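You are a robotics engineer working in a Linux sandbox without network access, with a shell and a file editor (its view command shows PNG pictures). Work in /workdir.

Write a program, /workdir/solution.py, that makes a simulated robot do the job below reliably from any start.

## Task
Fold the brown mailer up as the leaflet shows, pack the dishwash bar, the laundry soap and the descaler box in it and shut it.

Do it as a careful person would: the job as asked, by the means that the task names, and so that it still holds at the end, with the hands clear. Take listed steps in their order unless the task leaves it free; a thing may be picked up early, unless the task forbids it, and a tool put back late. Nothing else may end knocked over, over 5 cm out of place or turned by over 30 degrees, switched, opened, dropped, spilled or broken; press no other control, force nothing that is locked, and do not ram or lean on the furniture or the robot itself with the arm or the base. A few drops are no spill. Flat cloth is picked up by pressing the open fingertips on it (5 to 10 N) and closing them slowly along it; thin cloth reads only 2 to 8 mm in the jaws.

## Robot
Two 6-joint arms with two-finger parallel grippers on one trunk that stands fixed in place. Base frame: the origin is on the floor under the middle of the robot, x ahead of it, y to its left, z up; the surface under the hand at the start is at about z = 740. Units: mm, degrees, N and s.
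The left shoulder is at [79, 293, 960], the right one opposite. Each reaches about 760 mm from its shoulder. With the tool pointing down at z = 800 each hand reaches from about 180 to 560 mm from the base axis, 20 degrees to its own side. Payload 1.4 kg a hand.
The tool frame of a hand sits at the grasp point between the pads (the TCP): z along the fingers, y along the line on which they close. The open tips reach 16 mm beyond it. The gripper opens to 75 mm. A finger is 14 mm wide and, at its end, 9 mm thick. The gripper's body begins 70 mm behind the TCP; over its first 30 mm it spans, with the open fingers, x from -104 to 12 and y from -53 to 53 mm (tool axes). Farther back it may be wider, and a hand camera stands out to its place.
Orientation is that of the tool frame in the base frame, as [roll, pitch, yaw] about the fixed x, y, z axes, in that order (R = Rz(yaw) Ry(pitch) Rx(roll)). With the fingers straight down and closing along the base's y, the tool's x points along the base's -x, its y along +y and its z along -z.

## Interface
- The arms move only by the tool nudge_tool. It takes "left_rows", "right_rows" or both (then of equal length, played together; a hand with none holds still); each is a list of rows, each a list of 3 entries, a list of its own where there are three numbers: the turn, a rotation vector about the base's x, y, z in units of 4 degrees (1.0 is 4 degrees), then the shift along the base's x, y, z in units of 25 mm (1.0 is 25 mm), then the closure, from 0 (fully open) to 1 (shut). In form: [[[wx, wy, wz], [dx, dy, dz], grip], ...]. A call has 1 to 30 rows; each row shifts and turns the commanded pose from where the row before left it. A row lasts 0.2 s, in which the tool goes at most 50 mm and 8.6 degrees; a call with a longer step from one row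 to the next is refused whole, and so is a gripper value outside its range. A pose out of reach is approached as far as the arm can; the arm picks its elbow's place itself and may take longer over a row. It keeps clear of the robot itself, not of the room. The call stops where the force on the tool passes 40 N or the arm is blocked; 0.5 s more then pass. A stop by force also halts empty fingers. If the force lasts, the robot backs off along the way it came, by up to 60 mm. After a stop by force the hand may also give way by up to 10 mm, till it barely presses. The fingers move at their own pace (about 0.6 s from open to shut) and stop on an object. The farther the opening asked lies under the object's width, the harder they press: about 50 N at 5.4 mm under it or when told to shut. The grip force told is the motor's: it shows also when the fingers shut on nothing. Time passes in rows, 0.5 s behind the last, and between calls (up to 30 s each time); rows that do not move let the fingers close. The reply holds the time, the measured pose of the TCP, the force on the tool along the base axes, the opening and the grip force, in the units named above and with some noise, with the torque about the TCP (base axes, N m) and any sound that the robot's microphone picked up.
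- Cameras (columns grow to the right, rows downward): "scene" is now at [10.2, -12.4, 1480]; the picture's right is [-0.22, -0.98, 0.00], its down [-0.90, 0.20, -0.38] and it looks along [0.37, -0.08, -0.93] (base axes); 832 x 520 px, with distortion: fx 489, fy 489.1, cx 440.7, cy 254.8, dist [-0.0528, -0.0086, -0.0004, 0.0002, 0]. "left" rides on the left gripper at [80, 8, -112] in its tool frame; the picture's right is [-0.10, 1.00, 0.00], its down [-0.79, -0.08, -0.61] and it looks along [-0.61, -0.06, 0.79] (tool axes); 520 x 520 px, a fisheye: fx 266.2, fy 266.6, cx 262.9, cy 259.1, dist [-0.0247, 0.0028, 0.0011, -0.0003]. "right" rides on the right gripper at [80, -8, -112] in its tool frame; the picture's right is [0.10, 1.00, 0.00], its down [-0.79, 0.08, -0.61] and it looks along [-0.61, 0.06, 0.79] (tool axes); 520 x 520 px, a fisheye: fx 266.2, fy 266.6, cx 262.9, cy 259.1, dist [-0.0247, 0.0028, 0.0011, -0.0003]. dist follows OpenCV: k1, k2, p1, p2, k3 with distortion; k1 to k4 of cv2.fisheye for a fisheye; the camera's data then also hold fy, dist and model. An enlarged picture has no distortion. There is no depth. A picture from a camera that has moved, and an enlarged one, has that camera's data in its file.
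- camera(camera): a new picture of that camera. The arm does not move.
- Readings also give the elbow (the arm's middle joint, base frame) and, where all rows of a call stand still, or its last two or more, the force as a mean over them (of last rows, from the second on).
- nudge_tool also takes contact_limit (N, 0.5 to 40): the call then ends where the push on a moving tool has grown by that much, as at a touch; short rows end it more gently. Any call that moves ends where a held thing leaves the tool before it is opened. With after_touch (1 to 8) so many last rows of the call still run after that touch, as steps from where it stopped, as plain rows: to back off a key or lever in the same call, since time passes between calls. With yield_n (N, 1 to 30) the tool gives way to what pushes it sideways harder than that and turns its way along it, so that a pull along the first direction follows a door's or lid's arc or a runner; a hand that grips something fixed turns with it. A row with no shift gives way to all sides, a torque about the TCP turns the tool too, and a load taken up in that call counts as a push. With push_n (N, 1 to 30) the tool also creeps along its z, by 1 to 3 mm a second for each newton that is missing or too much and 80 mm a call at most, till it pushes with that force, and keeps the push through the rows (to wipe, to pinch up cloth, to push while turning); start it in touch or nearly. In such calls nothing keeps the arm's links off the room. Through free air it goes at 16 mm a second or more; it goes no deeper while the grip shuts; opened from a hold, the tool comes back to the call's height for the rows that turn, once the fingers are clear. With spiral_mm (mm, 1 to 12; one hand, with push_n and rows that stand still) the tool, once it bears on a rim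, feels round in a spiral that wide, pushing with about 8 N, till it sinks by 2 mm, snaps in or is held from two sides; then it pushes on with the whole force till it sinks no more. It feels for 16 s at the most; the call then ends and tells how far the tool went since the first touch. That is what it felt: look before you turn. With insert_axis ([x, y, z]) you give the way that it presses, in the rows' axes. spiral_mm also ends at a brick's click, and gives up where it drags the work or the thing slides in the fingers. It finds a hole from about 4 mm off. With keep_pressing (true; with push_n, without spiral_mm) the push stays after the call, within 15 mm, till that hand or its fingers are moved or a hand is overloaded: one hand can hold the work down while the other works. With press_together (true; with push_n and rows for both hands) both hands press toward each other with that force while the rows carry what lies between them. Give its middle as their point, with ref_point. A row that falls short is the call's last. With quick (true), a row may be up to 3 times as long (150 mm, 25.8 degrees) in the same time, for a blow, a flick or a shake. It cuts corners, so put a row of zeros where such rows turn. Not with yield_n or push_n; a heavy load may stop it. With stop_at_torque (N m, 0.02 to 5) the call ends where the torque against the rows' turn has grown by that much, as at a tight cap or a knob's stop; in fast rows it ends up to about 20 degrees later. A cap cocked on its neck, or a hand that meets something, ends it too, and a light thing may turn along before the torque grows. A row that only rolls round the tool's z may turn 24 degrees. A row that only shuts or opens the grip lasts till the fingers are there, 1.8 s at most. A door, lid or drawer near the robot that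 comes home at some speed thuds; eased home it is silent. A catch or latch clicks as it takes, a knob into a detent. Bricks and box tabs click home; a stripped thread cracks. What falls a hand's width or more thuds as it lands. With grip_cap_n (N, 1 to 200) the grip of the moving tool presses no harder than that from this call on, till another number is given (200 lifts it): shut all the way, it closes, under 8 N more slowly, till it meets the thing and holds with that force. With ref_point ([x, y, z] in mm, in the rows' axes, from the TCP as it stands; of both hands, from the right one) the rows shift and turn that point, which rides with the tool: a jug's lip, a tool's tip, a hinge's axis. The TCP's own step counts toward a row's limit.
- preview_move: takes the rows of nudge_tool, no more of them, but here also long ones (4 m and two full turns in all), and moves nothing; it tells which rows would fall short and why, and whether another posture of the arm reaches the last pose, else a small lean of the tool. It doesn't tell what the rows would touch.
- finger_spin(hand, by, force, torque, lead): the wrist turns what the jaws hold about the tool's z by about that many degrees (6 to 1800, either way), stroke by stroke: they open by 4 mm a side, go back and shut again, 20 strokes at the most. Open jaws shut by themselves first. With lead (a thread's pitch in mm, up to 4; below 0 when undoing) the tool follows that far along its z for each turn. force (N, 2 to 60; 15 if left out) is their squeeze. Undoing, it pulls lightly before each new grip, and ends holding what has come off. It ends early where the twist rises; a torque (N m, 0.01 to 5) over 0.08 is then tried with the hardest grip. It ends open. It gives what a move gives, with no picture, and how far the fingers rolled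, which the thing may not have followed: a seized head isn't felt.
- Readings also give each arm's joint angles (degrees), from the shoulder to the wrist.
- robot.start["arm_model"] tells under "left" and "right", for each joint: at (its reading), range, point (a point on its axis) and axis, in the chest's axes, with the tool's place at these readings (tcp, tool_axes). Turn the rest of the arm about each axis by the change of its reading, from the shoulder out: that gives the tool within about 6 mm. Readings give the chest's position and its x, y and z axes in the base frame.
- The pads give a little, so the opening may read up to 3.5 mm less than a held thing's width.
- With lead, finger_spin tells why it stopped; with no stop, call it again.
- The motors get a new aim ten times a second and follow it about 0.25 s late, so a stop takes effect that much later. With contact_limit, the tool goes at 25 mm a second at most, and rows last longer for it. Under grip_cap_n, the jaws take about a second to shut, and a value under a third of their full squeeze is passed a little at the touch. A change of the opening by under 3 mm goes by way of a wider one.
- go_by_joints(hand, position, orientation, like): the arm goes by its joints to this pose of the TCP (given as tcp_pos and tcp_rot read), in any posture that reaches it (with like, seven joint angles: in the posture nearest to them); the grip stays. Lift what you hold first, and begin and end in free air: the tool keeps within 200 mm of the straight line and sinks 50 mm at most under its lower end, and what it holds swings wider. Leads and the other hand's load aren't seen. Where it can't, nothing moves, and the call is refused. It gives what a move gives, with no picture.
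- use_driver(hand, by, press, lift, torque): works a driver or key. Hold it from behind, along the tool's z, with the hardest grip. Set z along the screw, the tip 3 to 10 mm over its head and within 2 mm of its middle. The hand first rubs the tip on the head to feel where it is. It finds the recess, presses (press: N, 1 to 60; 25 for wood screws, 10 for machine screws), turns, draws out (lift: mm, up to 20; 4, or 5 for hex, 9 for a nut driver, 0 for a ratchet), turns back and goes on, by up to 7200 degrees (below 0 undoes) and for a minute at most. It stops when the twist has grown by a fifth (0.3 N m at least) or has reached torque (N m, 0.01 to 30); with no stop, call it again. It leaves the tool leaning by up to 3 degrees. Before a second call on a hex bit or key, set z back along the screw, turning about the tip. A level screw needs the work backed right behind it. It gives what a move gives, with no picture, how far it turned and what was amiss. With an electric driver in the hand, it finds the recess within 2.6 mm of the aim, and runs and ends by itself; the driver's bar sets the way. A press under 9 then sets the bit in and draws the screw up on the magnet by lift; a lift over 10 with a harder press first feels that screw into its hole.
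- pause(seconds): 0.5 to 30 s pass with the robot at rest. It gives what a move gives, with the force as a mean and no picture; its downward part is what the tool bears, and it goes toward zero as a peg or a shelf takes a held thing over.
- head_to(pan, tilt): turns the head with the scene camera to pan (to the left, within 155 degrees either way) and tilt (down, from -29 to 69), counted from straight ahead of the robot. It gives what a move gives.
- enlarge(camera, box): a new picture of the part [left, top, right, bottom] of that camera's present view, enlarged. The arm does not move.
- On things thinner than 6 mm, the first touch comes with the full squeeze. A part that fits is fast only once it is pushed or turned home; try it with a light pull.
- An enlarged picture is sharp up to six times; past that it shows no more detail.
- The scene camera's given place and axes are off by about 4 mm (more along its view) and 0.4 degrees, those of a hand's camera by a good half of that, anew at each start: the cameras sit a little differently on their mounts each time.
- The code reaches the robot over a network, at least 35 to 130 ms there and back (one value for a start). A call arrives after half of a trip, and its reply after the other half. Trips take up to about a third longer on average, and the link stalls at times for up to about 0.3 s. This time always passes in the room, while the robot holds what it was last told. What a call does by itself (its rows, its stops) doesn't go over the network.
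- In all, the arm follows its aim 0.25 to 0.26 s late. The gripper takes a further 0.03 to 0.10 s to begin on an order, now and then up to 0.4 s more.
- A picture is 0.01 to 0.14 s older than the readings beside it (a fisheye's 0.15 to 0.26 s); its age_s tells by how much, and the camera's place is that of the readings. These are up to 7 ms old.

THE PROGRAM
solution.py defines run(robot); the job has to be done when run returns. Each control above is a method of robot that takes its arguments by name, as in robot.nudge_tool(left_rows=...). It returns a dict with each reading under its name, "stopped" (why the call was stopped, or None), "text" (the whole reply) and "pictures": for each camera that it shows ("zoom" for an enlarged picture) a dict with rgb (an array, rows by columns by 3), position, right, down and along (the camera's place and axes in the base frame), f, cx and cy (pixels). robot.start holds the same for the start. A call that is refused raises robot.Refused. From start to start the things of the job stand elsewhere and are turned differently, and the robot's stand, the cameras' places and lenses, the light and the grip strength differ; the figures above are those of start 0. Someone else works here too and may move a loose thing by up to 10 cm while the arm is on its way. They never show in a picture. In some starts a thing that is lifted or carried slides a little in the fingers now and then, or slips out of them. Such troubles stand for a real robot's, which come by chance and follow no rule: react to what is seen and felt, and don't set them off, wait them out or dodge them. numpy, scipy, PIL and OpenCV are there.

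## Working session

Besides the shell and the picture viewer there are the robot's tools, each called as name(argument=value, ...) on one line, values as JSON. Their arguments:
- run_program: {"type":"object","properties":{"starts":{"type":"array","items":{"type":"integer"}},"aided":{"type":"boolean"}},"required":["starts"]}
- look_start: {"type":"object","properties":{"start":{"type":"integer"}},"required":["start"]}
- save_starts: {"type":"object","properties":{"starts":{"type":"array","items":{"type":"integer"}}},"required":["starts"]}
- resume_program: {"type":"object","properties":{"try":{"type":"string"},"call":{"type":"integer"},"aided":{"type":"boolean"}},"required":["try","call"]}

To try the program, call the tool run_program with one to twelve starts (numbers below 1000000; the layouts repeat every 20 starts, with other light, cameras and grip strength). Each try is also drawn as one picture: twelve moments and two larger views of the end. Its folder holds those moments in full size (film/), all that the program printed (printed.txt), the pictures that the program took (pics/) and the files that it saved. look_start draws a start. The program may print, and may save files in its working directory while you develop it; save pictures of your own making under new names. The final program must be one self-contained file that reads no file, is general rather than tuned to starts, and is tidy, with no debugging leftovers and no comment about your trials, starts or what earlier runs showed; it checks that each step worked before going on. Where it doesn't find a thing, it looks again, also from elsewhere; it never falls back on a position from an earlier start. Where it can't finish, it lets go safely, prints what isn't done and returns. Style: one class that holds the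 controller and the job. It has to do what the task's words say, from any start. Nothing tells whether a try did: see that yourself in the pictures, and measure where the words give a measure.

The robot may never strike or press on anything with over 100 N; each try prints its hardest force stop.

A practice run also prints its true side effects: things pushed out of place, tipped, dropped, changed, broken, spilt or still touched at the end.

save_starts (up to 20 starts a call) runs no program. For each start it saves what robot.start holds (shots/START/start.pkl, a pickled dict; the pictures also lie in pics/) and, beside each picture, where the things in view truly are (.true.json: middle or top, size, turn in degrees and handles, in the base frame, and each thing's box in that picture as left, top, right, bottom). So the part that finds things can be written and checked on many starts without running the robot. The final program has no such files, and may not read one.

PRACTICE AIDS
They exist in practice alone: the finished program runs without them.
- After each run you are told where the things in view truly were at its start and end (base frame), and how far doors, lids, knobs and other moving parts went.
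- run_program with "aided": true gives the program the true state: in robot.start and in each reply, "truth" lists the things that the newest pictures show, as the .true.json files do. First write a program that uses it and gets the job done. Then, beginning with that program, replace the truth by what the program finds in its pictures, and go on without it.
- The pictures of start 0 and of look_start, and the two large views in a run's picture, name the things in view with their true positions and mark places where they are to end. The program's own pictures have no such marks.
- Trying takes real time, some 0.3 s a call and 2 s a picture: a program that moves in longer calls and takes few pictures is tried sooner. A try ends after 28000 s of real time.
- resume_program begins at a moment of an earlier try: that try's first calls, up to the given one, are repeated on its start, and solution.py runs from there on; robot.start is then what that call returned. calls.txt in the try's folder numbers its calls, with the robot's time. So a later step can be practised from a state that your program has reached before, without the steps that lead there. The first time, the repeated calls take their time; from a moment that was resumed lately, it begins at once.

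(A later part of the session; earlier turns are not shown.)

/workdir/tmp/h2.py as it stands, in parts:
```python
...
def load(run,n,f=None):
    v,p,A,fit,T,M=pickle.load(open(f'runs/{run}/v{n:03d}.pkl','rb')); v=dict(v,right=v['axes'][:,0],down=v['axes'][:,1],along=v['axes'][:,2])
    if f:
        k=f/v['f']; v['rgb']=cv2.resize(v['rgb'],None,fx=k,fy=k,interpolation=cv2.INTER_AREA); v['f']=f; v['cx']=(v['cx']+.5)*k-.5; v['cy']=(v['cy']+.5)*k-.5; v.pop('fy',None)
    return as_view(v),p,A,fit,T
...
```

```bash
cd /workdir && cat src/dev.py dev/x1.py build.py notes.py lg.py ed.py; cat tmp/m.py
```

```text
    def note(self,*a): pass
import pickle, base64, zlib
np.set_printoptions(precision=1,suppress=True,linewidth=220)
I=lambda v: ','.join(str(int(round(x))) for x in v)
class Spy:
    def __init__(s,robot,n0=0): s.r=robot; s.n=n0; s.start=robot.start; s.Refused=robot.Refused; s.truth={}; s.log=[]; s.eat(robot.start)
    def eat(s,r):
        for t in r.get('truth',[]): s.truth[t['name']]=dict(t,n=s.n)
    def __getattr__(s,k):
        def f(**kw):
            r=getattr(s.r,k)(**kw); s.n+=1; s.eat(r); s.log.append((s.n,k,{a:b for a,b in r.items() if a not in('pictures','arm_model')}))
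            if r.get('stopped'): open('notes.txt','a').write(f"STOP {s.n} {r['stopped'][:200]}\n"); print('(stop',s.n,'slid' if 'left the tool' in r['stopped'] else r['stopped'][11:50],end=') ')
            for l in r['text'].split('\n'):
                if 'out of reach' in l: print('(SHORT',s.n,l[:5],l[l.find('(row'):][:90],end=') ')
                if 'sound' in l.lower() or 'click' in l or 'thud' in l: print('(',s.n,l[:60],end=') ')
            return r
        return f
def draw(view,pose,angles,fit=None,k=1.5):
    im=cv2.resize(np.asarray(view['rgb']),None,fx=k,fy=k,interpolation=cv2.INTER_CUBIC); F=panel_frames(angles)
    for n,(V,_,_) in RIMS.items():
        r,o=F[n]; u=(project(view,(V@r.T+o)@pose[0].T+pose[1])+.5)*k-.5
        cv2.polylines(im,[np.round(np.clip(u,-4000,4000)*8).astype(np.int32)],True,(0,255,255),1,cv2.LINE_AA,3)
    if fit:
        for p,g,l in zip(fit['pixels'],fit['good'],fit['lit']):
            if l: cv2.circle(im,tuple(np.round((p+.5)*k-.5).astype(int).tolist()),1,(0,0,255) if g else (255,0,0),-1)
    return im
KEEP=('state','covariance','angles','aim','grip','frame','mount','tip_shift')
class Dev(MailerPacker):
    def __init__(s,robot,saved=None):
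        if saved is None: super().__init__(Spy(robot)); return
        D=pickle.loads(zlib.decompress(base64.b64decode(saved))); s.robot=Spy(robot,D.pop('n')); s.reading=D.pop('reading'); s.robot.start=dict(robot.start,arm_model=D.pop('arm_model')); s.__dict__.update(dict(settled=set(),carried=None),**D)
    def mark(s,name):
        D={k:v for k,v in s.__dict__.items() if k not in('robot','reading')}; D.update(n=s.robot.n,arm_model=s.robot.start['arm_model'],reading={k:v for k,v in s.reading.items() if k not in('pictures','truth','text')})
        open(f'mark_{name}.txt','w').write(f'{s.robot.n} '+base64.b64encode(zlib.compress(pickle.dumps(D))).decode()); s.summary(name)
    def summary(s,name):
        T=s.true_angles(); keys={'wr':['right wing'],'wl':['left wing'],'z':['back','lid'],'start':['front'],'front':['front'],'lfe':['left front ear'],'lbe':['left back ear'],'rfe':['right front ear'],'rbe':['right back ear','back','front'],'stood':['right outer','front'],'right':['right top','right inner'],'second':['left outer'],'left':['left top','left inner'],'lid':['lid'],'tuck':['tuck'],'tucked':['lid'],'shut':['lid','back']}.get(name,[])
        print(f'[{name}',s.robot.n,*['%.0f/%.0f'%(s.angles.get(k,0),T.get(k,-1)) for k in keys],end='] ' if s.hush else ']\n'); open('notes.txt','a').write(f'MARK {name} {s.robot.n} {s.tr(True)}\n')
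    last={}; tag=''

    def tr(s,full=False):
        T=s.robot.truth; M=T.get('brown mailer',{}); now={''.join(w[0] for w in n.split()[2:]):round(t['now']) for n,t in T.items() if 'now' in t}
        now['M']=(*map(round,M.get('centre',[0,0])[:2]),round(M.get('yaw',0)),M.get('tilt'))
        A=' '.join(f'{k}={v}'.replace(', ',',') for k,v in now.items() if (v if full else v!=s.last.get(k,0))); s.last=now
        return A
    quiet=()
    def note(s,tag,*hands):
        if tag[0]=='!': print('\n',s.robot.n,s.tag,tag); tag=tag[:20]
        if tag.split()[0] in s.quiet or s.hush:
            open('notes.txt','a').write(' '.join(map(str,s.line(tag,hands)))+'\n'); return
        print(*s.line(tag,hands))
    hush=False
    def line(s,tag,hands):
        return (s.robot.n,tag,*[f"{h[0]}:{I(s.where(h)[0])} lag{I(s.lag(h))} F{I(s.mailer_pose()[0].T@s.reading[h+'_contact_force'])} w{s.reading[h+'_gripper_width']}" for h in hands],s.tr())
    cheat=False
    def true_angles(s):
        N={'front':'front wall','back':'back wall','lid':'lid','tuck':'tuck flap'}
        for h in HANDS: N.update({f'{h} back ear':f'{h} back ear',f'{h} front ear':f'{h} front ear',f'{h} wing':f'{h} lid wing',f'{h} outer':f'{h} outer wall',f'{h} top':f'{h} wall top',f'{h} inner':f'{h} inner wall'})
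        return {k:s.a(v) for k,v in N.items() if s.a(v) is not None}
    def absorb(s,camera,view,slack,loose=None,others=()):
        if s.cheat: s.angles.update(s.true_angles()); loose={n:1. for n in s.angles}
        p=s.mailer_pose(); A=dict(s.angles); f=super().absorb(camera,view,slack,loose,others)
        pickle.dump(({k:v for k,v in view.items() if k not in('light','brown','red','busy','black')},p,A,f,s.true_angles(),s.robot.truth.get('brown mailer')),open(f'v{s.robot.n:03d}.pkl','wb'))
        if f is None: print('(nofit',s.robot.n,camera[0],end=') '); cv2.imwrite(f'f{s.robot.n:03d}.jpg',draw(view,p,A)[...,::-1]); return f
        cv2.imwrite(f'f{s.robot.n:03d}.jpg',draw(view,f['pose'],f['angles'],f)[...,::-1])
        print(file=open('notes.txt','a') if 'look' in s.quiet else None,*('  look',s.robot.n,camera,f['found'],'%.2f'%f['share'],'M',I(s.state[18:]),' '.join(''.join(w[0] for w in n.split())+'=%.0f'%a for n,a in s.angles.items() if a)))
        return f
    def touch_down(s,hand,place,axes,depth=15.):
        z=super().touch_down(hand,place,axes,depth)
        if 'touch' not in s.quiet: print('  touch',hand,np.array(place,float),'%.1f'%(z-place[2]),'lean %.0f'%np.degrees(np.arccos(-axes[2,2])),'Fz',s.reading[hand+'_contact_force'][2])
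        return z
    def find_fingertips(s,hand,view):
        r=super().find_fingertips(hand,view)
        if not r: print('(notips',hand,end=') ')
        return r
    def shot(s,P=(0,0,40),half=200):
        v=s.view_of('scene'); R,t=s.mailer_pose(); c=R@np.array(P,float)+t
        s.enlarged('scene',v,[c+[0,half,0],c-[0,half,0]],0)
    def send(s,poses,step=45.,restarts=4,moving=None,**o):
        r=super().send(poses,step,restarts,moving,**o); W={}
        for h in HANDS:
            R,t=s.frame.get(h) or s.mailer_pose(); a,p=s.offset_pose(h,s.aim[h],1); W[h]=(s.where(h)[0],R.T@(p+a@TIP-t))
        s.robot.log[-1][2]['where']=W; return r
    def inspect(s,*o):
        super().inspect(*o); T=s.true_angles(); bad={n:(round(a),round(T[n])) for n,a in s.angles.items() if abs(a-T.get(n,a))>4 and not(a>70 and n[-3:] in('top','ner','ear') and abs(a-T[n])<15)}
        if bad: open('notes.txt','a').write(f'inspect {s.robot.n} seen/true {bad}\n')
    def a(s,n): return s.robot.truth.get('brown mailer '+n,{}).get('now')
    def done(s): pickle.dump(s.robot.log,open('log.pkl','wb'))
STEPS='wr wl z start front lfe lbe rfe rbe stood right second left packed lid tuck shut'.split()
import sys
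LOUD=ARGS.get('loud','').split(','); LAST=ARGS.get('last','shut')
def main(d):
    d.quiet=('look','touch'); d.hush=True
    if not d.key: d.get_ready(); d.mark('ready')
    if 'back' in d.settled: d.angles['back']=87.
    at=d.key.split(':')[1] if d.key else 'ready'
    for tag,step in list(zip(STEPS,d.steps()))[STEPS.index(at)+1 if at!='ready' else 0:STEPS.index(LAST)+1]:
        d.hush=tag not in LOUD; d.tag=tag
        d.attempt(*step[1:]); d.mark(tag)
import sys,glob,os
# build.py experiment [run:mark ...]
s=''.join(open(f).read() for f in sorted(glob.glob('src/[a-x]_*.py')))+open('src/dev.py').read()
saved={}
ARGS=dict(a.split('=') for a in sys.argv[2:] if '=' in a)
for a in sys.argv[2:]:
    if '=' in a: continue
    r,m=a.split(':'); run=sorted(glob.glob(f'runs/{r}*'))[0]; n,b=open(f'{run}/mark_{m}.txt').read().split(); saved[a]=b; print('resume',os.path.basename(run),n)
s+=f'\nSAVED={saved!r}\nARGS={ARGS!r}\n'+open(f'dev/{sys.argv[1]}.py').read()+'''
def run(robot):
    key=None
    if SAVED:
        def off(k):
            r=pickle.loads(zlib.decompress(base64.b64decode(SAVED[k])))['reading']
            return abs(r['t']-robot.start['t'])+sum(np.abs(np.array(r[h+'_tcp_pos'])-robot.start[h+'_tcp_pos']).sum() for h in HANDS)
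        key=min(SAVED,key=off)
    d=Dev(robot,SAVED.get(key)); d.key=key
    try: main(d)
    except RuntimeError as e: print('GAVE UP',e); d.note('end',*HANDS)
    finally: d.done()
'''
open('solution.py','w').write(s); compile(s,'s','exec')
import sys,glob,re
run=sorted(glob.glob(f'runs/{sys.argv[1]}*start{sys.argv[2]}'))[0]; a,b=int(sys.argv[3]),int(sys.argv[4]); pat=sys.argv[5] if len(sys.argv)>5 else '.'
for l in open(run+'/notes.txt'):
    m=re.search(r'\d+',re.sub(r'^MARK \w+','',l))
    if m and a<=int(m[0])<=b and re.search(pat,l):
        if l.startswith('  look') and pat=='.': l=' '.join(l.split()[:7])+'\n'
        print(l[:230],end='')
import pickle,sys,glob,numpy as np
from scipy.spatial.transform import Rotation as Rot
np.set_printoptions(precision=1,suppress=True,linewidth=220)
run=sorted(glob.glob('runs/*'))[-1] if sys.argv[1]=='last' else sorted(glob.glob(f'runs/{sys.argv[1]}*'))[0]
L=pickle.load(open(run+'/log.pkl','rb')); h=sys.argv[2]; a,b=int(sys.argv[3]),int(sys.argv[4])
M=None
for i,tag,r in L:
    for t in r.get('truth',[]):
        if t['name']=='brown mailer': M=t
    if not a<=i<=b or h+'_tcp_pos' not in r: continue
    MR=Rot.from_euler('z',M['yaw'],degrees=True).as_matrix(); MO=np.r_[M['centre'][:2],740]
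    R=Rot.from_euler('xyz',r[h+'_tcp_rot'],degrees=True).as_matrix(); p=np.array(r[h+'_tcp_pos'])
    A={''.join(w[0] for w in t['name'].split()[2:]):t['now'] for t in r.get('truth',[]) if abs(t.get('now',0))>.25}
    W=r.get('where',{}).get(h)
    print(i,r['t'],*(('aim',W[1],'tip',W[0]) if W else ('read',MR.T@(p+16*R[:,2]-MO))),'F',MR.T@r[h+'_contact_force'],'w',r[h+'_gripper_width'],M['centre'][:2],M['yaw'],A,(r['stopped'] or '')[:30])
class Ed:
    def __init__(s,f): s.f=f; s.s=open(f).read()
    def r(s,a,b,n=1):
        assert s.s.count(a)>=1,('missing',a); assert n==0 or s.s.count(a)==n,('count',s.s.count(a),a); s.s=s.s.replace(a,b); return s
    def cut(s,a,b,new):
        i=s.s.index(a); j=s.s.index(b,i) if b else len(s.s); s.s=s.s[:i]+new+s.s[j:]; return s
    def w(s): open(s.f,'w').write(s.s)
import sys,glob
from PIL import Image
run=sorted(glob.glob(f'runs/{sys.argv[1]}*'))[0]; w=int(sys.argv[2]); ims=[Image.open(f'{run}/f{int(n):03d}.jpg') for n in sys.argv[3:]]
ims=[i.resize((w,int(w*i.height/i.width)),Image.LANCZOS) for i in ims]; c=min(3,len(ims)); H=max(i.height for i in ims)
W=Image.new('RGB',(w*c,H*((len(ims)+c-1)//c)))
for k,i in enumerate(ims): W.paste(i,(k%c*w,k//c*H))
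W.save('tmp/m.png')
```

```bash
cd /workdir && python3 notes.py 117 8 255 330 | cut -c1-260 | head -60; python3 tmp/m.py 117_start8 600 272 273 274
```

```text
255 follow [ 0.  2. -0.] r:108,-27,34 lag4,-1,1 F3,-2,1 w0.1 fw=89 rfe=102
256 follow [-3.  4. -0.] r:90,-34,35 lag5,-1,2 F3,0,-1 w0.1 fw=86 rfe=132
257 follow [-2.  2. -0.] r:73,-45,35 lag4,1,2 F0,3,0 w0.1 lfe=91 fw=80 rfe=153
257 right front ear r:73,-45,35 lag4,1,2 F0,3,0 w0.1 
260 right front ear r:102,-25,100 lag0,-1,0 F1,0,0 w0.1 rfe=90
look 265 scene 468 0.77 M 360,-86,-101
inspect 265 seen/true {'right wing': (94, 90), 'left wing': (100, 94), 'lid': (-44, -67)}
MARK rfe 265 lwt=1 lbe=88 bw=65 lfe=91 fw=80 rbe=-4 l=-67 rlw=90 tf=-1 llw=94 rfe=90 M=(351,-90,-102,0)
270 press 3.8 l:-58,-33,1 lag15,2,14 F-1,-2,19 w0.0 lbe=87 lfe=88
look 273 scene 399 0.78 M 361,-86,-101
274 ! the mailer is not  l:-57,-35,1 lag16,2,14 F-1,0,17 w0.0 r:148,118,99 lag3,0,-1 F1,-1,1 w0.1 
look 282 scene 452 0.77 M 360,-86,-101
inspect 282 seen/true {'right wing': (95, 90), 'left wing': (100, 94), 'lid': (-40, -67)}
287 press 6.8 l:-54,-30,1 lag19,5,17 F-1,-1,19 w0.0 
look 290 scene 381 0.80 M 361,-86,-101
291 ! the mailer is not  l:-53,-31,1 lag19,5,17 F0,-1,18 w0.0 r:144,116,102 lag0,-2,2 F1,-3,-1 w0.1 
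look 299 scene 457 0.78 M 360,-86,-101
inspect 299 seen/true {'right wing': (96, 90), 'left wing': (101, 94), 'lid': (-38, -67)}
304 press 2.9 l:-56,-34,1 lag18,1,14 F0,2,19 w0.0 
look 307 scene 387 0.80 M 361,-86,-101
308 ! the mailer is not  l:-55,-35,1 lag18,1,14 F-1,1,17 w0.0 r:145,119,101 lag1,1,1 F0,1,0 w0.1 
look 316 scene 455 0.77 M 360,-86,-101
inspect 316 seen/true {'right wing': (96, 90), 'left wing': (101, 94), 'lid': (-38, -67)}
321 press 0.8 l:-57,-35,1 lag16,0,12 F0,1,18 w0.0 
look 324 scene 393 0.81 M 361,-86,-101
325 ! the mailer is not  l:-56,-36,1 lag16,0,12 F0,0,18 w0.0 r:145,117,99 lag2,0,-1 F0,2,0 w0.1 
```

View /workdir/tmp/m.png

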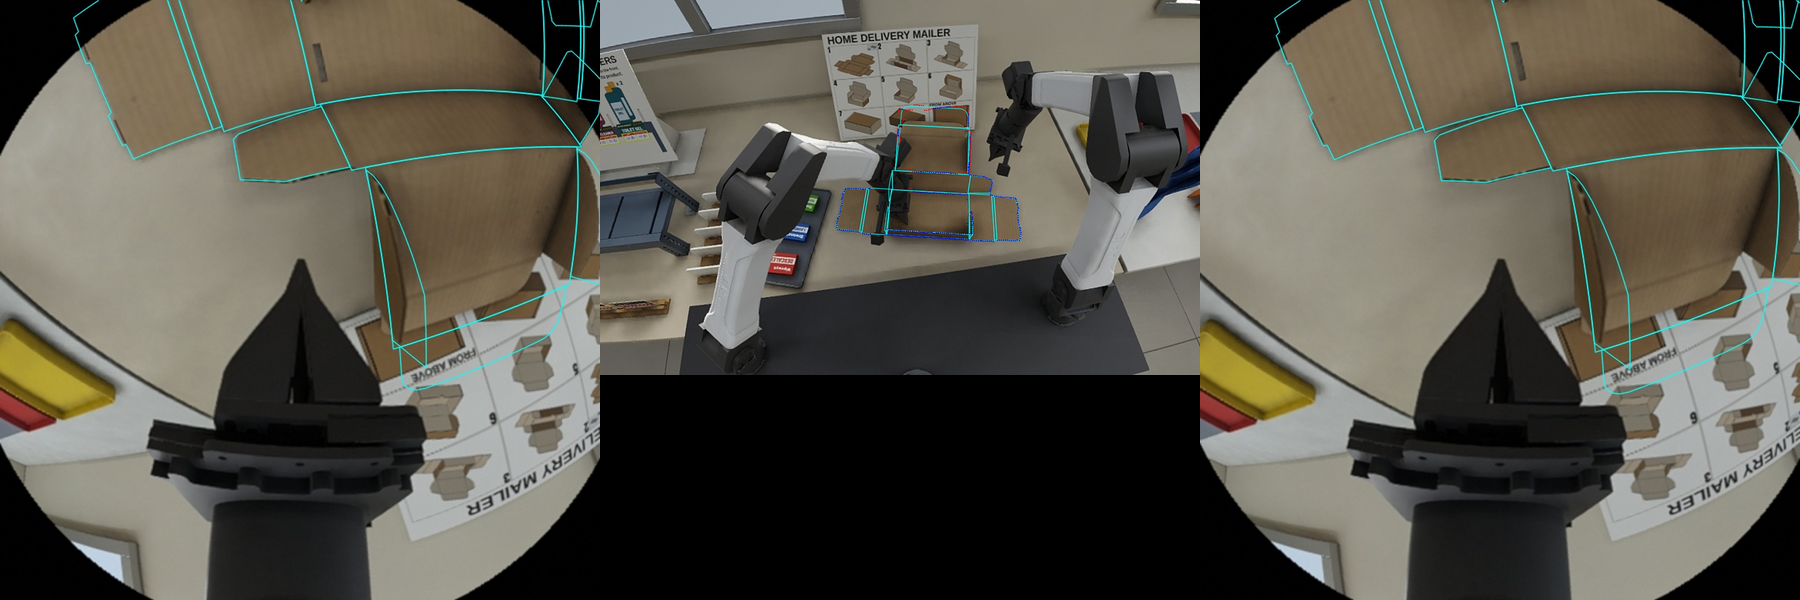

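```bash
cd /workdir && cat > tmp/lid.py <<'E'
import pickle,glob,sys,re
for run in sorted(glob.glob('runs/114*')+glob.glob('runs/117*')):
    out=[]
    for l in open(run+'/notes.txt'):
        if l.startswith('MARK'):
            t=l.split()[1]; b=re.search(r' bw=(-?\d+)',l); d=re.search(r' l=(-?\d+)',l); tf=re.search(r' tf=(-?\d+)',l)
            n=int(l.split()[2]); est=None
            for k in range(n,n-3,-1):
                try:
                    f=pickle.load(open(f'{run}/v{k:03d}.pkl','rb'))[3]
                    if f: est=f['angles'].get('lid',0); break
                except FileNotFoundError: pass
            if b and d: out.append(f"{t}:{b[1]},{d[1]}({est:.0f})" if est is not None else f"{t}:{b[1]},{d[1]}")
    print(run[5:],' '.join(out))
E
python3 tmp/lid.py
```

```text
114_start0 z:74,-70(-70) start:70,-68(-68) front:69,-68(-68) lfe:69,-68(-68) lbe:67,-69(-68) rfe:69,-69(-68) rbe:67,-69(-68) stood:71,-68(-68) right:87,-68(-69) second:87,-68(-70) left:87,-68(-71) packed:87,-69(-71) tuck:86,-1(-7)
114_start1 z:73,-70(-70) start:70,-68(-68) front:68,-68(-69) lfe:68,-68(-69) lbe:67,-68(-69) rfe:67,-68(-69) rbe:67,-69(-69) stood:71,-69(-68) right:88,-68(-69) second:88,-69(-70) left:88,-69(-71) packed:88,-70(-71) lid:88,-2(-5) tuck:88,-2(-5)
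114_start2 z:73,-70(-70) start:69,-68(-68) front:68,-68(-68) lfe:68,-68(-68) lbe:66,-68(-68) rfe:70,-68(-68) rbe:68,-69(-68) stood:68,-69(-68) right:88,-68(-69) second:88,-68(-69) left:88,-68(-70) packed:88,-69(-70) lid:88,-2(-6) tuck:86,-2(-7)
114_start4 z:75,-75(-75) start:70,-71(-71) front:69,-71(-71) lfe:69,-71(-71) lbe:69,-71(-66) rfe:69,-71(-64) rbe:69,-71(-71) stood:72,-71(-69) right:88,-69(-70) second:88,-69(-70) left:88,-69(-71)
117_start13 z:77,-70(-70) start:74,-69(-69) front:73,-72(-72) lfe:73,-72(-72) lbe:72,-72(-72) rfe:72,-72(-72) rbe:71,-72(-72) stood:73,-72(-72) right:88,-72(-71) second:88,-72(-72) left:87,-72(-72) packed:87,-73(-72) lid:87,-5(-4) tuck:86,-4(-5) shut:87,95(92)
117_start19 z:72,-67(-66) start:61,-64(-63) front:59,-65(-64) lfe:59,-65(-64) lbe:51,-65(-64) rfe:51,-65(-63) rbe:50,-65(-64) stood:59,-65(-64) right:88,-65(-67) second:88,-68(-67) left:88,-68(-67) packed:88,-68(-68) lid:88,-6(-5)
117_start5 z:72,-69(-69) start:69,-67(-67) front:67,-67(-67) lfe:67,-67(-67) lbe:66,-67(-67) rfe:66,-67(-67) rbe:66,-68(-67) stood:70,-68(-66) right:88,-66(-66) second:88,-67(-67) left:87,-67(-67) packed:87,-68(-67) lid:87,-6(-5) tuck:87,-5(-5) shut:87,95(92)
117_start6 z:72,-69(-69) start:69,-67(-67) front:68,-68(-68) lfe:67,-68(-68) lbe:65,-68(-68) rfe:65,-68(-68) rbe:65,-68(-68) stood:68,-68(-68) right:88,-68(-68) second:88,-68(-68) left:88,-69(-68) packed:88,-69(-68) lid:88,-6(-4) tuck:87,-6(-5) shut:87,95(92)
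117_start7 z:73,-71(-71) start:70,-68(-68) front:68,-69(-69) lfe:68,-69(-69) lbe:66,-69(-69) rfe:66,-69(-69) rbe:66,-69(-69) stood:70,-69(-69) right:88,-69(-69) second:88,-69(-69) left:88,-69(-69) packed:88,-69(-69) lid:88,-5(-4) tuck:85,-4(-8) shut:86,96(92)
117_start8 z:72,-69(-68) start:69,-66(-66) front:68,-66(-66) lfe:68,-66(-66) lbe:65,-67(-60) rfe:65,-67(-44)
```

```bash
cd /workdir && python3 notes.py 117 19 515 610 | cut -c1-230 | head -70
```

```text
look 519 scene 459 0.87 M 354,-78,-111
MARK lid 519 fw=86 rfe=90 lfe=90 row=90 low=90 rwt=79 bw=88 lwt=80 riw=100 l=-6 rbe=90 rlw=91 lbe=90 llw=94 liw=99 M=(346,-88,-113,0)
look 521 left 381 0.92 M 351,-78,-111
523 grasp l:-62,-67,48 lag0,2,3 F-1,-1,4 w2.3 l=-7 M=(347,-89,-113,0)
look 527 right 377 0.86 M 351,-76,-112
529 grasp r:64,94,227 lag0,1,4 F0,1,2 w1.9 tf=5
530 bend r:64,88,226 lag3,-9,0 F-2,0,3 w2.0 l=-8 tf=23
531 bend r:64,92,218 lag1,-6,-2 F-2,-1,1 w2.0 l=-14 tf=49
532 bend r:63,102,205 lag0,-2,-3 F0,-3,-1 w2.0 l=-23 tf=74
533 bend r:63,113,187 lag-1,0,-3 F-2,-2,0 w2.0 bw=86 l=-29 tf=99
534 bend r:62,129,170 lag-2,1,-2 F-2,-2,0 w2.0 bw=84 l=-35 tf=118 M=(348,-89,-113,0)
536 bent r:63,44,207 lag-1,2,1 F0,1,1 w2.0 l=6 tf=67 M=(347,-88,-113,0)
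537 left r:64,38,277 lag0,2,4 F2,-1,-1 w30.1 l=-6 M=(347,-88,-114,0)
look 545 right 285 0.81 M 354,-77,-112
look 549 left 287 0.70 M 352,-78,-112
551 grasp l:-63,-69,47 lag-1,0,1 F-1,-3,0 w2.4 l=-7 M=(348,-89,-114,0)
554 ! the right hand was l:-65,-72,45 lag8,13,9 F1,1,2 w2.4 r:63,139,252 lag0,0,0 F2,-1,-1 w52.9 fw=87 M=(347,-88,-114,0)
look 562 right 281 0.81 M 354,-75,-113
look 566 left 282 0.70 M 351,-77,-113
568 grasp l:-62,-69,45 lag0,0,0 F-2,-1,1 w2.4 
571 ! the right hand was l:-63,-71,44 lag10,14,9 F-1,2,5 w2.4 r:66,146,252 lag0,0,0 F2,-3,-2 w52.1 M=(346,-88,-114,0)
look 579 right 279 0.82 M 353,-75,-113
look 583 left 276 0.70 M 350,-77,-113
585 grasp l:-63,-69,47 lag-1,0,1 F0,-1,1 w2.4 l=-8
588 ! the right hand was l:-65,-70,45 lag9,14,9 F0,1,6 w2.4 r:67,149,252 lag0,0,0 F0,0,0 w52.3 M=(346,-88,-115,0)
look 596 right 268 0.80 M 353,-75,-113
598 end l:-479,-305,244 lag1,1,1 F0,0,0 w25.3 r:399,100,247 lag-1,2,1 F-1,-3,-2 w74.7 
```

```bash
cd /workdir && python3 tmp/m.py 117_start19 600 545 562 549; python3 notes.py 117 19 545 546 look
```

```text
  look 545 right 285 0.81 M 354,-77,-112 rw=92 lw=94 b=87 l=-23 lbe=90 rbe=90 f=88 lfe=90 rfe=90 ro=90 rt=83 ri=97 lo=90 lt=83 li=97 t=-6
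```

View /workdir/tmp/m.png

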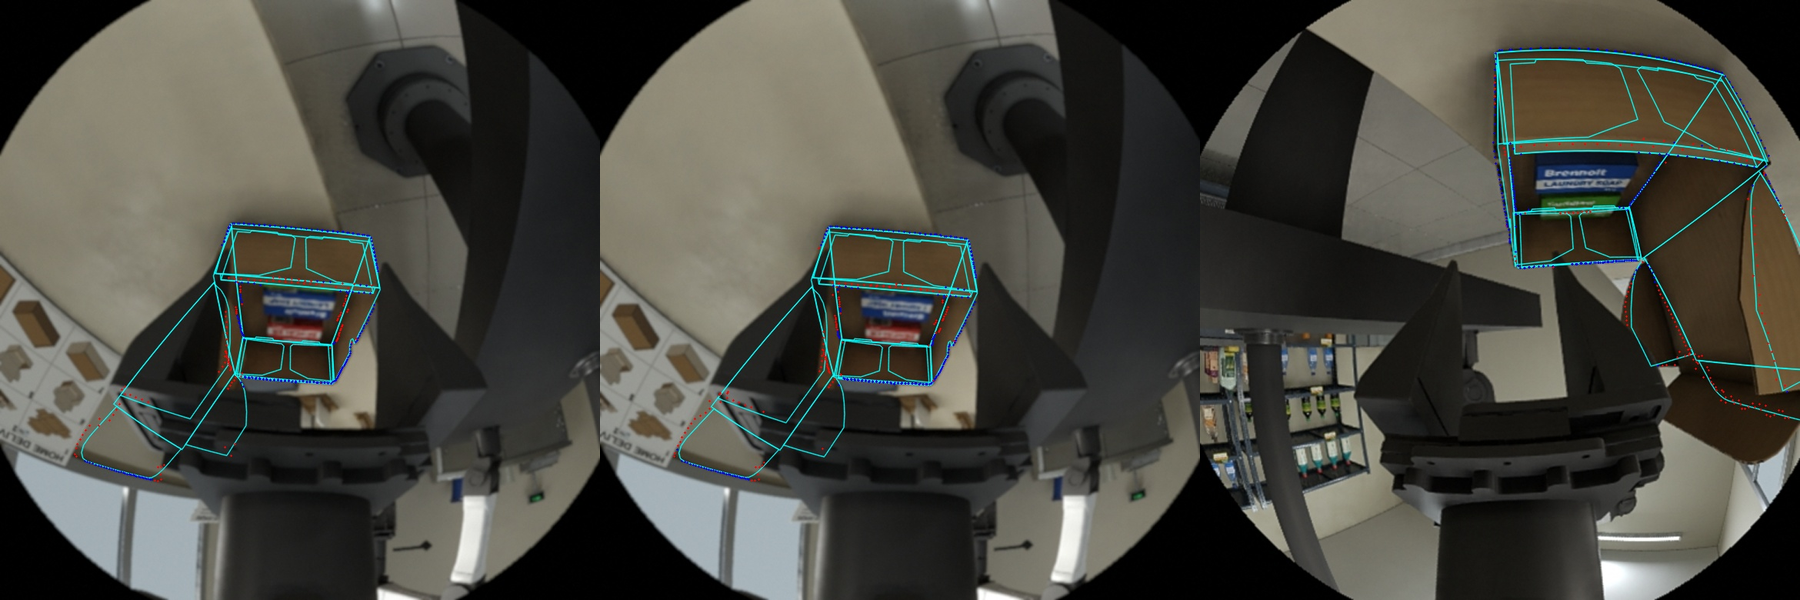

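```bash
cd /workdir && grep -h "MARK" runs/117_start19/notes.txt | cut -c1-130 | head -6; python3 notes.py 117 19 118 225 '^(\d+|STOP|MARK|insp)' | cut -c1-200 | head -60
```

```text
MARK ready 25 M=(432,-200,-97,0)
MARK wr 74 rlw=95 M=(319,-195,-63,0)
MARK wl 99 rlw=95 llw=95 M=(318,-194,-64,0)
MARK z 125 bw=72 l=-67 rbe=-4 rlw=89 lbe=-4 llw=95 M=(315,-206,-64,0)
MARK start 212 fw=28 lfe=6 low=1 bw=61 l=-64 rbe=-4 rlw=90 lbe=-4 llw=95 M=(352,-200,-102,0)
MARK front 230 fw=84 rfe=-6 lfe=-6 bw=59 lwt=1 l=-65 rbe=-4 rlw=90 lbe=-4 llw=95 M=(353,-200,-104,0)
118 press 14.4 r:98,28,54 lag7,18,11 F-1,0,14 w2.0 bw=144 l=-121 rbe=-16 lbe=-16
119 rest 149 r:100,90,82 lag1,1,1 F-1,-2,-1 w2.0 bw=79 l=-66 rbe=-4 rlw=89 lbe=-4 M=(315,-206,-64,2)
MARK z 125 bw=72 l=-67 rbe=-4 rlw=89 lbe=-4 llw=95 M=(315,-206,-64,0)
131 carry r:99,114,75 lag-1,-2,2 F0,-3,0 w1.9 bw=68 l=-64 M=(349,-194,-101,0)
145 press 3.7 l:-62,-90,1 lag4,6,11 F-1,-1,18 w0.3 rlw=90 M=(349,-196,-101,0)
146 floor l:-60,-113,-3 lag6,-17,7 F2,-6,12 w0.3 r:98,-17,206 lag-1,16,4 F1,6,-5 w1.9 fw=-2 lfe=16 bw=41 l=-56 rlw=85 M=(284,-189,-107,51)
148 floor l:-59,-109,-6 lag7,-12,4 F2,-4,4 w0.3 r:100,39,171 lag2,-6,0 F-1,-3,-3 w1.9 lfe=5 l=-66 rlw=94 M=(307,-192,-98,46)
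153 floor r:97,118,170 lag0,0,0 F0,4,1 w30.3 fw=-1 low=1 bw=66 l=-64 rlw=90 M=(345,-200,-102,0)
168 press 4.0 l:-59,-90,1 lag6,6,12 F-1,-1,18 w0.3 fw=0 low=0 M=(345,-201,-102,0)
169 floor l:-58,-111,-5 lag8,-15,6 F2,-6,9 w0.3 r:98,-13,208 lag-1,16,7 F1,7,-5 w2.1 fw=-3 lfe=17 bw=36 l=-54 rlw=86 M=(280,-192,-108,54)
171 floor l:-59,-107,-7 lag7,-11,3 F2,-3,4 w0.3 r:101,43,171 lag2,-6,1 F0,-3,-2 w2.1 lfe=6 bw=38 l=-65 rlw=94 M=(303,-195,-99,46)
176 floor r:95,124,171 lag-1,1,2 F0,3,0 w30.0 fw=-1 low=1 bw=61 l=-63 rlw=89 M=(338,-205,-102,0)
186 carry r:97,127,67 lag1,-1,2 F0,-3,1 w1.9 bw=60 rlw=90 M=(354,-196,-102,0)
200 press 2.8 l:-61,-89,2 lag5,7,11 F1,1,18 w0.3 fw=0 low=0 M=(354,-197,-102,0)
201 floor l:-60,-93,5 lag5,3,14 F-1,-3,20 w0.3 r:98,-8,204 lag0,11,3 F1,6,-6 w2.0 fw=54 lfe=7 low=5 bw=43 l=-71 rlw=84 M=(309,-194,-110,57)
203 floor l:-61,-89,2 lag5,7,11 F0,-2,16 w0.3 r:99,54,167 lag2,-4,1 F0,-2,-3 w1.9 fw=43 lfe=6 low=1 bw=45 l=-74 rlw=91 M=(333,-195,-103,44)
208 floor r:96,126,169 lag0,0,0 F0,-1,0 w30.2 fw=28 bw=61 l=-64 rlw=90 M=(352,-200,-102,0)
MARK start 212 fw=28 lfe=6 low=1 bw=61 l=-64 rbe=-4 rlw=90 lbe=-4 llw=95 M=(352,-200,-102,0)
216 press 1.4 r:35,15,3 lag-8,17,5 F-1,2,17 w0.1 
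220 front l:-66,-29,41 lag3,-21,-1 F-4,-8,5 w33.7 r:33,17,3 lag-8,17,6 F0,3,18 w0.1 fw=115 lfe=5 row=1 low=-1 bw=59 lwt=1 l=-65 M=(355,-200,-103,0)
221 press 9.2 l:-66,-19,32 lag3,-13,-1 F-4,-7,11 w33.2 fw=138 rfe=-5 lfe=-5 row=0 low=0
222 fp l:-67,-18,31 lag3,-13,0 F-2,-6,11 w33.2 fw=139 rfe=-9 lfe=-9
223 fp l:-66,-17,29 lag3,-13,0 F-5,-8,14 w33.1 fw=142 rfe=-15 lfe=-15
```

```bash
cd /workdir && for s in 5 6 7 13; do echo == $s; a=$(grep "MARK z" runs/117_start$s/notes.txt | awk '{print $3}'); b=$(grep "MARK front" runs/117_start$s/notes.txt | awk '{print $3}'); python3 notes.py 117 $s $a $b '^(\d+ (floor|front|press|!)|STOP|MARK)' | cut -c1-190; done
```

```text
== 5
MARK z 126 bw=72 rbe=-5 rlw=90 l=-69 lbe=-5 llw=94 tf=-1 M=(305,-187,-57,0)
146 press 2.9 l:-61,-93,2 lag5,3,12 F-2,-1,19 w0.0 M=(359,-199,-99,0)
147 floor l:-59,-96,4 lag6,0,14 F0,-4,18 w0.0 r:100,-19,202 lag2,15,6 F1,7,-10 w1.8 bw=58 fw=54 low=2 rlw=86 l=-80 lfe=2 M=(318,-199,-105,56)
149 floor l:-60,-94,2 lag5,2,12 F2,0,20 w0.0 r:102,42,168 lag4,-1,2 F2,-3,-2 w1.8 bw=57 fw=41 rlw=90 l=-78 lfe=1 M=(338,-199,-102,42)
154 floor r:98,112,170 lag2,-2,0 F0,-2,-1 w29.8 bw=69 fw=28 low=0 rlw=89 l=-67 M=(357,-201,-100,0)
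MARK start 158 bw=69 fw=28 rbe=-5 rlw=89 l=-67 lbe=-5 llw=94 tf=-1 lfe=1 M=(357,-201,-100,0)
162 press -0.1 r:35,13,2 lag-7,15,3 F0,3,18 w0.0 M=(356,-201,-100,0)
STOP 166 stopped in row 8 (right hand): the force on the tool passed its limit at 40 N (the readings are from after the stop); the commanded pose is now the measured one
167 front l:-62,-9,44 lag8,-1,2 F1,-2,3 w32.9 r:35,14,2 lag-7,14,3 F-1,3,17 w0.0 bw=67 fw=133 lfe=0 M=(363,-201,-103,0)
168 press 13.5 l:-62,-4,37 lag8,0,8 F-4,-8,12 w32.9 fw=142 rfe=-16 lfe=-16
MARK front 177 bw=67 fw=87 rfe=-12 rbe=-5 rlw=89 l=-67 lbe=-5 llw=94 tf=-1 lfe=-12 M=(361,-202,-103,0)
== 6
MARK z 136 bw=72 lbe=-7 rbe=-7 rlw=89 l=-69 llw=93 tf=-1 M=(284,-104,-63,0)
156 press 2.3 l:-61,-89,3 lag3,7,9 F-1,-1,19 w0.1 rlw=90 llw=92 M=(347,-78,-99,0)
157 floor l:-59,-92,5 lag4,4,11 F0,-5,21 w0.1 r:97,-13,204 lag0,18,2 F1,9,-10 w2.0 fw=51 lfe=2 low=2 bw=60 rlw=88 l=-77 M=(308,-78,-105,53)
159 floor l:-61,-90,4 lag3,6,9 F1,-1,20 w0.1 r:99,44,172 lag2,-2,1 F2,-3,-4 w2.0 fw=40 lfe=1 bw=59 rlw=91 l=-79 M=(327,-77,-101,40)
164 floor r:96,112,168 lag0,0,0 F1,-2,-2 w30.3 fw=26 low=0 bw=69 rlw=89 l=-67 M=(343,-77,-99,0)
MARK start 168 fw=26 lfe=1 bw=69 lbe=-7 rbe=-7 rlw=89 l=-67 llw=92 tf=-1 M=(343,-77,-99,0)
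172 press 2.1 r:33,14,2 lag-15,16,7 F-1,3,18 w0.0 
STOP 176 stopped in row 10 (right hand): the force on the tool passed its limit at 40 N (the readings are from after the stop); the commanded pose is now the measured one
177 front l:-61,-5,44 lag7,3,1 F1,-4,3 w33.0 r:33,16,1 lag-15,17,7 F-1,4,20 w0.0 fw=134 lfe=0 bw=68 l=-68 M=(351,-77,-103,0)
178 press 12.2 l:-61,0,39 lag8,4,7 F-3,-6,9 w33.1 fw=142 lfe=-16 rfe=-16
MARK front 187 fw=87 lfe=-13 bw=68 lbe=-7 rfe=-13 rbe=-7 rlw=89 l=-68 llw=92 tf=-1 M=(349,-78,-103,0)
== 7
MARK z 115 bw=73 lbe=-8 l=-71 rbe=-8 rlw=90 tf=-1 llw=94 M=(296,-155,-65,0)
135 press 3.3 l:-61,-90,3 lag4,6,10 F-1,-1,20 w0.3 M=(360,-134,-99,0)
136 floor l:-60,-92,4 lag5,4,12 F-1,-4,18 w0.3 r:99,-15,203 lag0,18,4 F1,8,-9 w1.6 bw=62 low=2 fw=53 l=-82 lfe=2 rlw=87 M=(321,-135,-104,54)
138 floor l:-61,-90,3 lag4,5,10 F0,-1,18 w0.3 r:102,45,170 lag3,0,1 F1,-2,-3 w1.6 bw=60 fw=39 l=-80 lfe=1 rlw=90 M=(340,-135,-101,40)
143 floor r:95,119,171 lag0,1,2 F0,-4,-1 w29.7 bw=70 low=1 fw=27 l=-68 rlw=89 M=(359,-135,-99,0)
MARK start 147 bw=70 low=1 lbe=-8 fw=27 l=-68 lfe=1 rbe=-8 rlw=89 tf=-1 llw=94 M=(359,-135,-99,0)
151 press 1.9 r:35,13,2 lag-11,16,6 F0,3,18 w0.0 low=0 M=(357,-136,-99,0)
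STOP 155 stopped in row 9 (right hand): the force on the tool passed its limit at 40 N (the readings are from after the stop); the commanded pose is now the measured one
STOP 156 stopped in row 13 (right hand): the force on the tool passed its limit at 40 N (the readings are from after the stop); the commanded pose is now the measured one
157 front l:-65,-14,42 lag4,-6,0 F2,-3,4 w32.7 r:33,18,3 lag-12,17,6 F-1,4,16 w0.0 bw=68 fw=125 l=-69 M=(365,-135,-103,0)
158 press 11.4 l:-65,-7,35 lag4,-3,3 F-4,-7,11 w32.6 fw=140 lfe=-11 rfe=-11
MARK front 167 bw=68 lbe=-8 fw=86 l=-69 lfe=-10 rbe=-8 rfe=-10 rlw=89 tf=-1 llw=94 M=(363,-136,-103,0)
== 13
MARK z 118 bw=77 rbe=-19 rlw=90 l=-70 lbe=-19 llw=93 M=(327,-117,-65,0)
138 press 2.8 l:-62,-90,1 lag3,6,8 F1,0,19 w0.0 rlw=90 M=(369,-96,-100,0)
139 floor l:-61,-95,4 lag4,1,11 F-1,-6,21 w0.0 r:96,-18,203 lag-4,23,6 F-1,9,-10 w1.8 lfe=3 fw=48 low=2 bw=63 rlw=84 l=-73 M=(327,-98,-108,50)
141 floor l:-62,-92,1 lag2,4,8 F-1,-2,18 w0.0 r:98,39,171 lag-1,2,1 F1,-2,-2 w1.8 lfe=1 fw=39 bw=59 rlw=90 l=-75 M=(346,-97,-104,40)
146 floor r:94,112,171 lag0,0,0 F-1,1,0 w29.6 fw=24 low=1 bw=74 rlw=89 l=-69 lbe=-16 M=(368,-103,-101,0)
MARK start 150 lfe=1 fw=24 low=1 bw=74 rbe=-16 rlw=89 l=-69 lbe=-16 llw=93 M=(368,-103,-101,0)
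154 press 1.3 r:35,13,2 lag-13,16,6 F1,1,18 w0.0 l=-71
158 front l:-66,-16,41 lag2,-8,-2 F-1,-5,4 w33.2 r:33,15,3 lag-13,17,6 F0,4,16 w0.0 lfe=0 fw=133 low=0 bw=73 rbe=-14 l=-72 lbe=-14 M=(373,-103,-103,0)
159 press 11.3 l:-67,-11,34 lag2,-6,2 F-2,-5,10 w33.2 lfe=-16 fw=142 rfe=-16
MARK front 169 lfe=-15 fw=87 rfe=-15 bw=73 rbe=-14 rlw=89 l=-72 lbe=-14 llw=93 M=(371,-104,-103,0)
```

```bash
cd /workdir && ls runs/117_start7 | grep -v '^[fv][0-9]' | head -30; tail -c 600 runs/117_start7/printed.txt; echo; sed -n 150,158p runs/117_start7/calls.txt | cut -c1-300; python3 - <<'E'
import pickle
L=pickle.load(open('runs/117_start7/log.pkl','rb'))
for i,t,r in L:
    if i in(155,156): print(r['text'][:1200]); print()
E
```

```text
calls.txt
film
film.png
log.pkl
mark_front.txt
mark_lbe.txt
mark_left.txt
mark_lfe.txt
mark_lid.txt
mark_packed.txt
mark_rbe.txt
mark_ready.txt
mark_rfe.txt
mark_right.txt
mark_second.txt
mark_shut.txt
mark_start.txt
mark_stood.txt
mark_tuck.txt
mark_wl.txt
mark_wr.txt
mark_z.txt
notes.txt
pics
printed.txt
solution.py
[ready 25] [wr 63 94/94] [wl 88 94/94] [z 115 72/73 -71/-71] [start 147 27/27] (stop 155 row 9 (right hand): the force on the to) (stop 156 row 13 (right hand): the force on the t) [front 167 86/86] [lfe 189 88/89] [lbe 212 92/91] [rfe 234 93/93] [rbe 256 94/93 66/66 79/79] [stood 278 42/43 86/86] ( 300 heard: click, click) [right 310 83/93 97/87] [second 331 41/43] (stop 344 slid) (stop 345 slid) (stop 347 slid) ( 360 heard: click, click) [left 366 83/93 97/87] [packed 433] [lid 452 -4/-5] [tuck 480 66/68] [shut 514 92/96 87/86] 
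150 225.4 s nudge_tool
151 227.0 s nudge_tool
152 230.9 s nudge_tool
153 231.0 s camera
154 232.1 s nudge_tool
155 234.5 s nudge_tool
156 238.0 s nudge_tool
157 239.5 s nudge_tool
158 241.7 s nudge_tool
t: 234.5
left_tcp_pos: [292.8, -45.4, 783.6]
left_tcp_rot: [-179.5, 28.3, 81.4]
left_contact_force: [-2.6, 1.8, 0.3]
left_moment: [0.04, 0.03, -0.01]
left_gripper_width: 51.5
left_finger_force: 0.9
left_joint angles: [51.9, 33.9, 0.0, 108.8, 17.4, 69.5, -43.1]
left_elbow: [163.8, 168.2, 1178.7]
right_tcp_pos: [368.0, -173.0, 762.3]
right_tcp_rot: [164.9, 13.9, -153.9]
right_contact_force: [1.4, -0.1, 3.9]
right_moment: [0.0, -0.02, -0.03]
right_gripper_width: 0.0
right_finger_force: 0.1
right_joint angles: [15.2, 31.2, 0.0, 119.6, 18.4, 72.6, -11.1]
right_elbow: [212.6, -257.9, 1187.7]
left joints allow a turn about the tool's z of: [70.0, -170.0]
chest position: [0.2, -0.1, 960.1]
chest axes: [[1.0, 0.0, 0.0001], [0.0, 1.0, -0.0001], [-0.0001, 0.0001, 1.0]]
head pan, tilt: [-8.0, 60.0]
stops so far: 1, the hardest at 40 N
stopped in row 9 (right hand): the force on the tool passed its limit at 40 N (the readings are from after the stop); the commanded pose is now the measured one

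t: 238.0
left_tcp_pos: [341.3, -59.2, 803.4]
left_tcp_rot: [159.8, 28.5, 70.9]
left_contact_force: [-0.6, -0.7, 3.0]
left_moment: [0.01, 0.06, 0.02]
left_gripper_width: 32.6
left_finger_force: 0.7
left_joint angles: [52.1, 30.9, 0.0, 113.0, 3.1, 79.2, -48.6]
left_elbow: [155.4, 177.3, 1186.3]
right_tcp_pos: [367.7, -173.5, 761.1]
right_tcp_rot: [165.0, 14.4, -153.3]
right_contact_force: [1.1, -1.1, 5.2]
right_moment: [-0.02, 0.01, -0.01]
right_gripper_width: 0.0
right_finger_force: 0.0
right_joint angles: [15.1, 31.1, 0.0, 120.0, 17.8, 72.4, -11.8]
right_elbow: [212.6, -257.9, 1187.7]
left joints allow a turn about the tool's z of: [70.0, -170.0]
right joints allow a turn about the tool's z of: [130.0, -110.0]
chest position: [0.1, -0.1, 960.1]
chest axes: [[1.0, 0.0, 0.0002], [0.0, 1.0, 0.0], [-0.0002, 0.0, 1.0]]
head pan, tilt: [-8.0, 60.0]
stops so far: 2, the hardest at 40 N
stopped in row 13 (right hand): the force on the tool passed its limit at 40 N (the readings are from after the stop); the commanded pose is now the measured one
```

```bash
cd /workdir && for s in 6 8 13 5 7; do echo == $s; a=$(grep "MARK lfe" runs/117_start$s/notes.txt | awk '{print $3}'); b=$(grep "MARK lbe" runs/117_start$s/notes.txt | awk '{print $3}'); python3 notes.py 117 $s $a $b '^(\d+ (follow|!)|STOP)' | cut -c1-150 | head -9; done
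```

```text
== 6
218 follow [ 1.  1. -0.] l:-154,71,30 lag-1,6,1 F-1,1,0 w0.0 bw=93 lbe=18
219 follow [  6. -10.  -0.] l:-152,55,34 lag-9,14,2 F-5,3,2 w0.0 low=-1 lwt=1 bw=97 lbe=25 M=(346,-79,-102,0)
220 follow [ 5. -8. -0.] l:-151,53,35 lag-11,18,3 F-5,6,2 w0.0 low=-2 lbe=26 M=(346,-78,-102,0)
221 follow [ 4. -6. -0.] l:-150,51,35 lag-13,21,3 F-6,5,2 w0.0 lbe=28 row=1 M=(346,-78,-101,0)
222 follow [ 14. -12.  -0.] l:-142,42,37 lag-27,27,3 F-13,7,10 w0.0 low=-3 lwt=3 lbe=37 M=(343,-79,-101,1)
223 follow [ 13. -11.  -0.] l:-140,41,37 lag-35,30,4 F-14,9,8 w0.0 low=-4 lbe=39
224 follow [ 13. -10.  -0.] l:-140,40,37 lag-35,30,3 F-15,6,9 w0.0 
224 ! the left hand is h l:-140,40,37 lag-35,30,3 F-15,6,9 w0.0 r:59,-29,2 lag-14,-3,10 F5,1,24 w0.0 
242 follow [-1.  4. -0.] l:-148,47,33 lag-1,2,2 F0,3,-1 w0.0 bw=82 lbe=47
== 8
208 follow [-2.  1. -0.] l:-151,67,30 lag2,6,1 F1,5,-1 w0.0 lbe=17 bw=88 l=-67
209 follow [ 3. -8. -0.] l:-148,52,33 lag-4,12,1 F-3,6,-1 w0.0 lbe=26 bw=95 M=(353,-90,-102,0)
210 follow [ 14. -17.  -0.] l:-141,46,36 lag-18,22,3 F-8,8,3 w0.0 low=-1 lwt=1 lbe=34
211 follow [ 12. -14.  -0.] l:-138,43,37 lag-24,29,3 F-12,6,6 w0.0 low=-2 lbe=38
212 follow [ 10. -13.  -0.] l:-137,42,37 lag-30,32,4 F-13,8,7 w0.0 lwt=2 lbe=40 M=(352,-90,-102,0)
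212 ! the left hand is h l:-137,42,37 lag-30,32,4 F-13,8,7 w0.0 r:59,-33,2 lag-11,2,9 F3,0,21 w0.1 
230 follow [-2. -1. -0.] l:-147,51,34 lag0,6,3 F1,4,0 w0.0 lbe=43 bw=81
231 follow [-2. -2. -0.] l:-134,36,37 lag-1,5,4 F-1,3,0 w0.0 lbe=66 bw=83
232 follow [-1. -2. -0.] l:-118,29,37 lag-2,4,3 F1,3,0 w0.0 lbe=87
== 13
200 follow [1. 8. 0.] l:-154,73,27 lag-1,-1,0 F1,3,0 w0.3 bw=84 lbe=14
201 follow [1. 0. 0.] l:-150,50,31 lag-4,1,0 F0,4,-1 w0.3 bw=94 lbe=28
202 follow [  7. -12.  -0.] l:-137,43,34 lag-12,9,0 F-5,5,2 w0.3 bw=93 lbe=45
203 follow [  5. -10.  -0.] l:-136,42,35 lag-15,15,1 F-5,7,0 w0.3 lbe=47
204 follow [ 3. -9. -0.] l:-134,40,35 lag-16,19,2 F-7,5,2 w0.3 lbe=49 M=(370,-105,-102,0)
204 ! the left hand is h l:-134,40,35 lag-16,19,2 F-7,5,2 w0.3 r:55,-37,2 lag-15,-1,9 F2,-1,20 w0.0 
222 follow [0. 2. 0.] l:-147,44,29 lag-3,3,-3 F0,4,0 w0.3 bw=85 lbe=50
223 follow [-1. -2.  0.] l:-132,34,30 lag-3,3,-3 F0,4,0 w0.3 lbe=76
224 follow [-1. -1.  0.] l:-115,28,31 lag-3,0,-3 F-2,-2,0 w0.3 lbe=97
== 5
208 follow [-0.  1.  0.] l:-154,71,26 lag-1,5,-2 F1,4,0 w0.0 bw=90 lbe=15 M=(361,-202,-103,0)
209 follow [ 1. -5.  0.] l:-147,50,30 lag-4,9,-1 F-4,0,0 w0.0 bw=93 lbe=35
210 follow [-2. -2.  0.] l:-125,32,32 lag-3,6,-2 F-2,-2,0 w0.0 bw=92 lbe=76
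211 follow [-1. -3. -0.] l:-106,28,35 lag-3,5,0 F-4,-3,1 w0.0 bw=87 lbe=106
212 follow [ 1.  0. -0.] l:-87,37,42 lag-3,1,-1 F-3,-2,1 w0.0 bw=75 lbe=129
213 follow [ 3.  0. -0.] l:-74,55,39 lag-3,1,-2 F-2,-2,1 w0.0 bw=66 lbe=153
== 7
198 follow [0. 4. 0.] l:-154,72,28 lag-1,3,1 F2,6,0 w0.0 bw=88 lbe=14
199 follow [ 2. -5.  0.] l:-149,51,31 lag-5,7,0 F-2,4,0 w0.0 bw=94 lbe=32
200 follow [  9. -13.  -0.] l:-137,44,35 lag-14,16,1 F-6,6,3 w0.0 bw=93 lbe=50 M=(362,-137,-103,0)
201 follow [-5.  2. -0.] l:-123,28,33 lag-5,8,-1 F-1,2,0 w0.0 bw=92 lbe=83
202 follow [-3.  4. -0.] l:-104,22,35 lag-5,2,-1 F-1,2,0 w0.0 bw=89 lbe=108
203 follow [-2.  2. -0.] l:-85,34,41 lag-3,-1,-1 F-3,-2,1 w0.0 bw=76 lbe=132
204 follow [ 1.  2. -0.] l:-72,52,39 lag-3,-3,-1 F-3,-3,2 w0.0 bw=66 lbe=152
```

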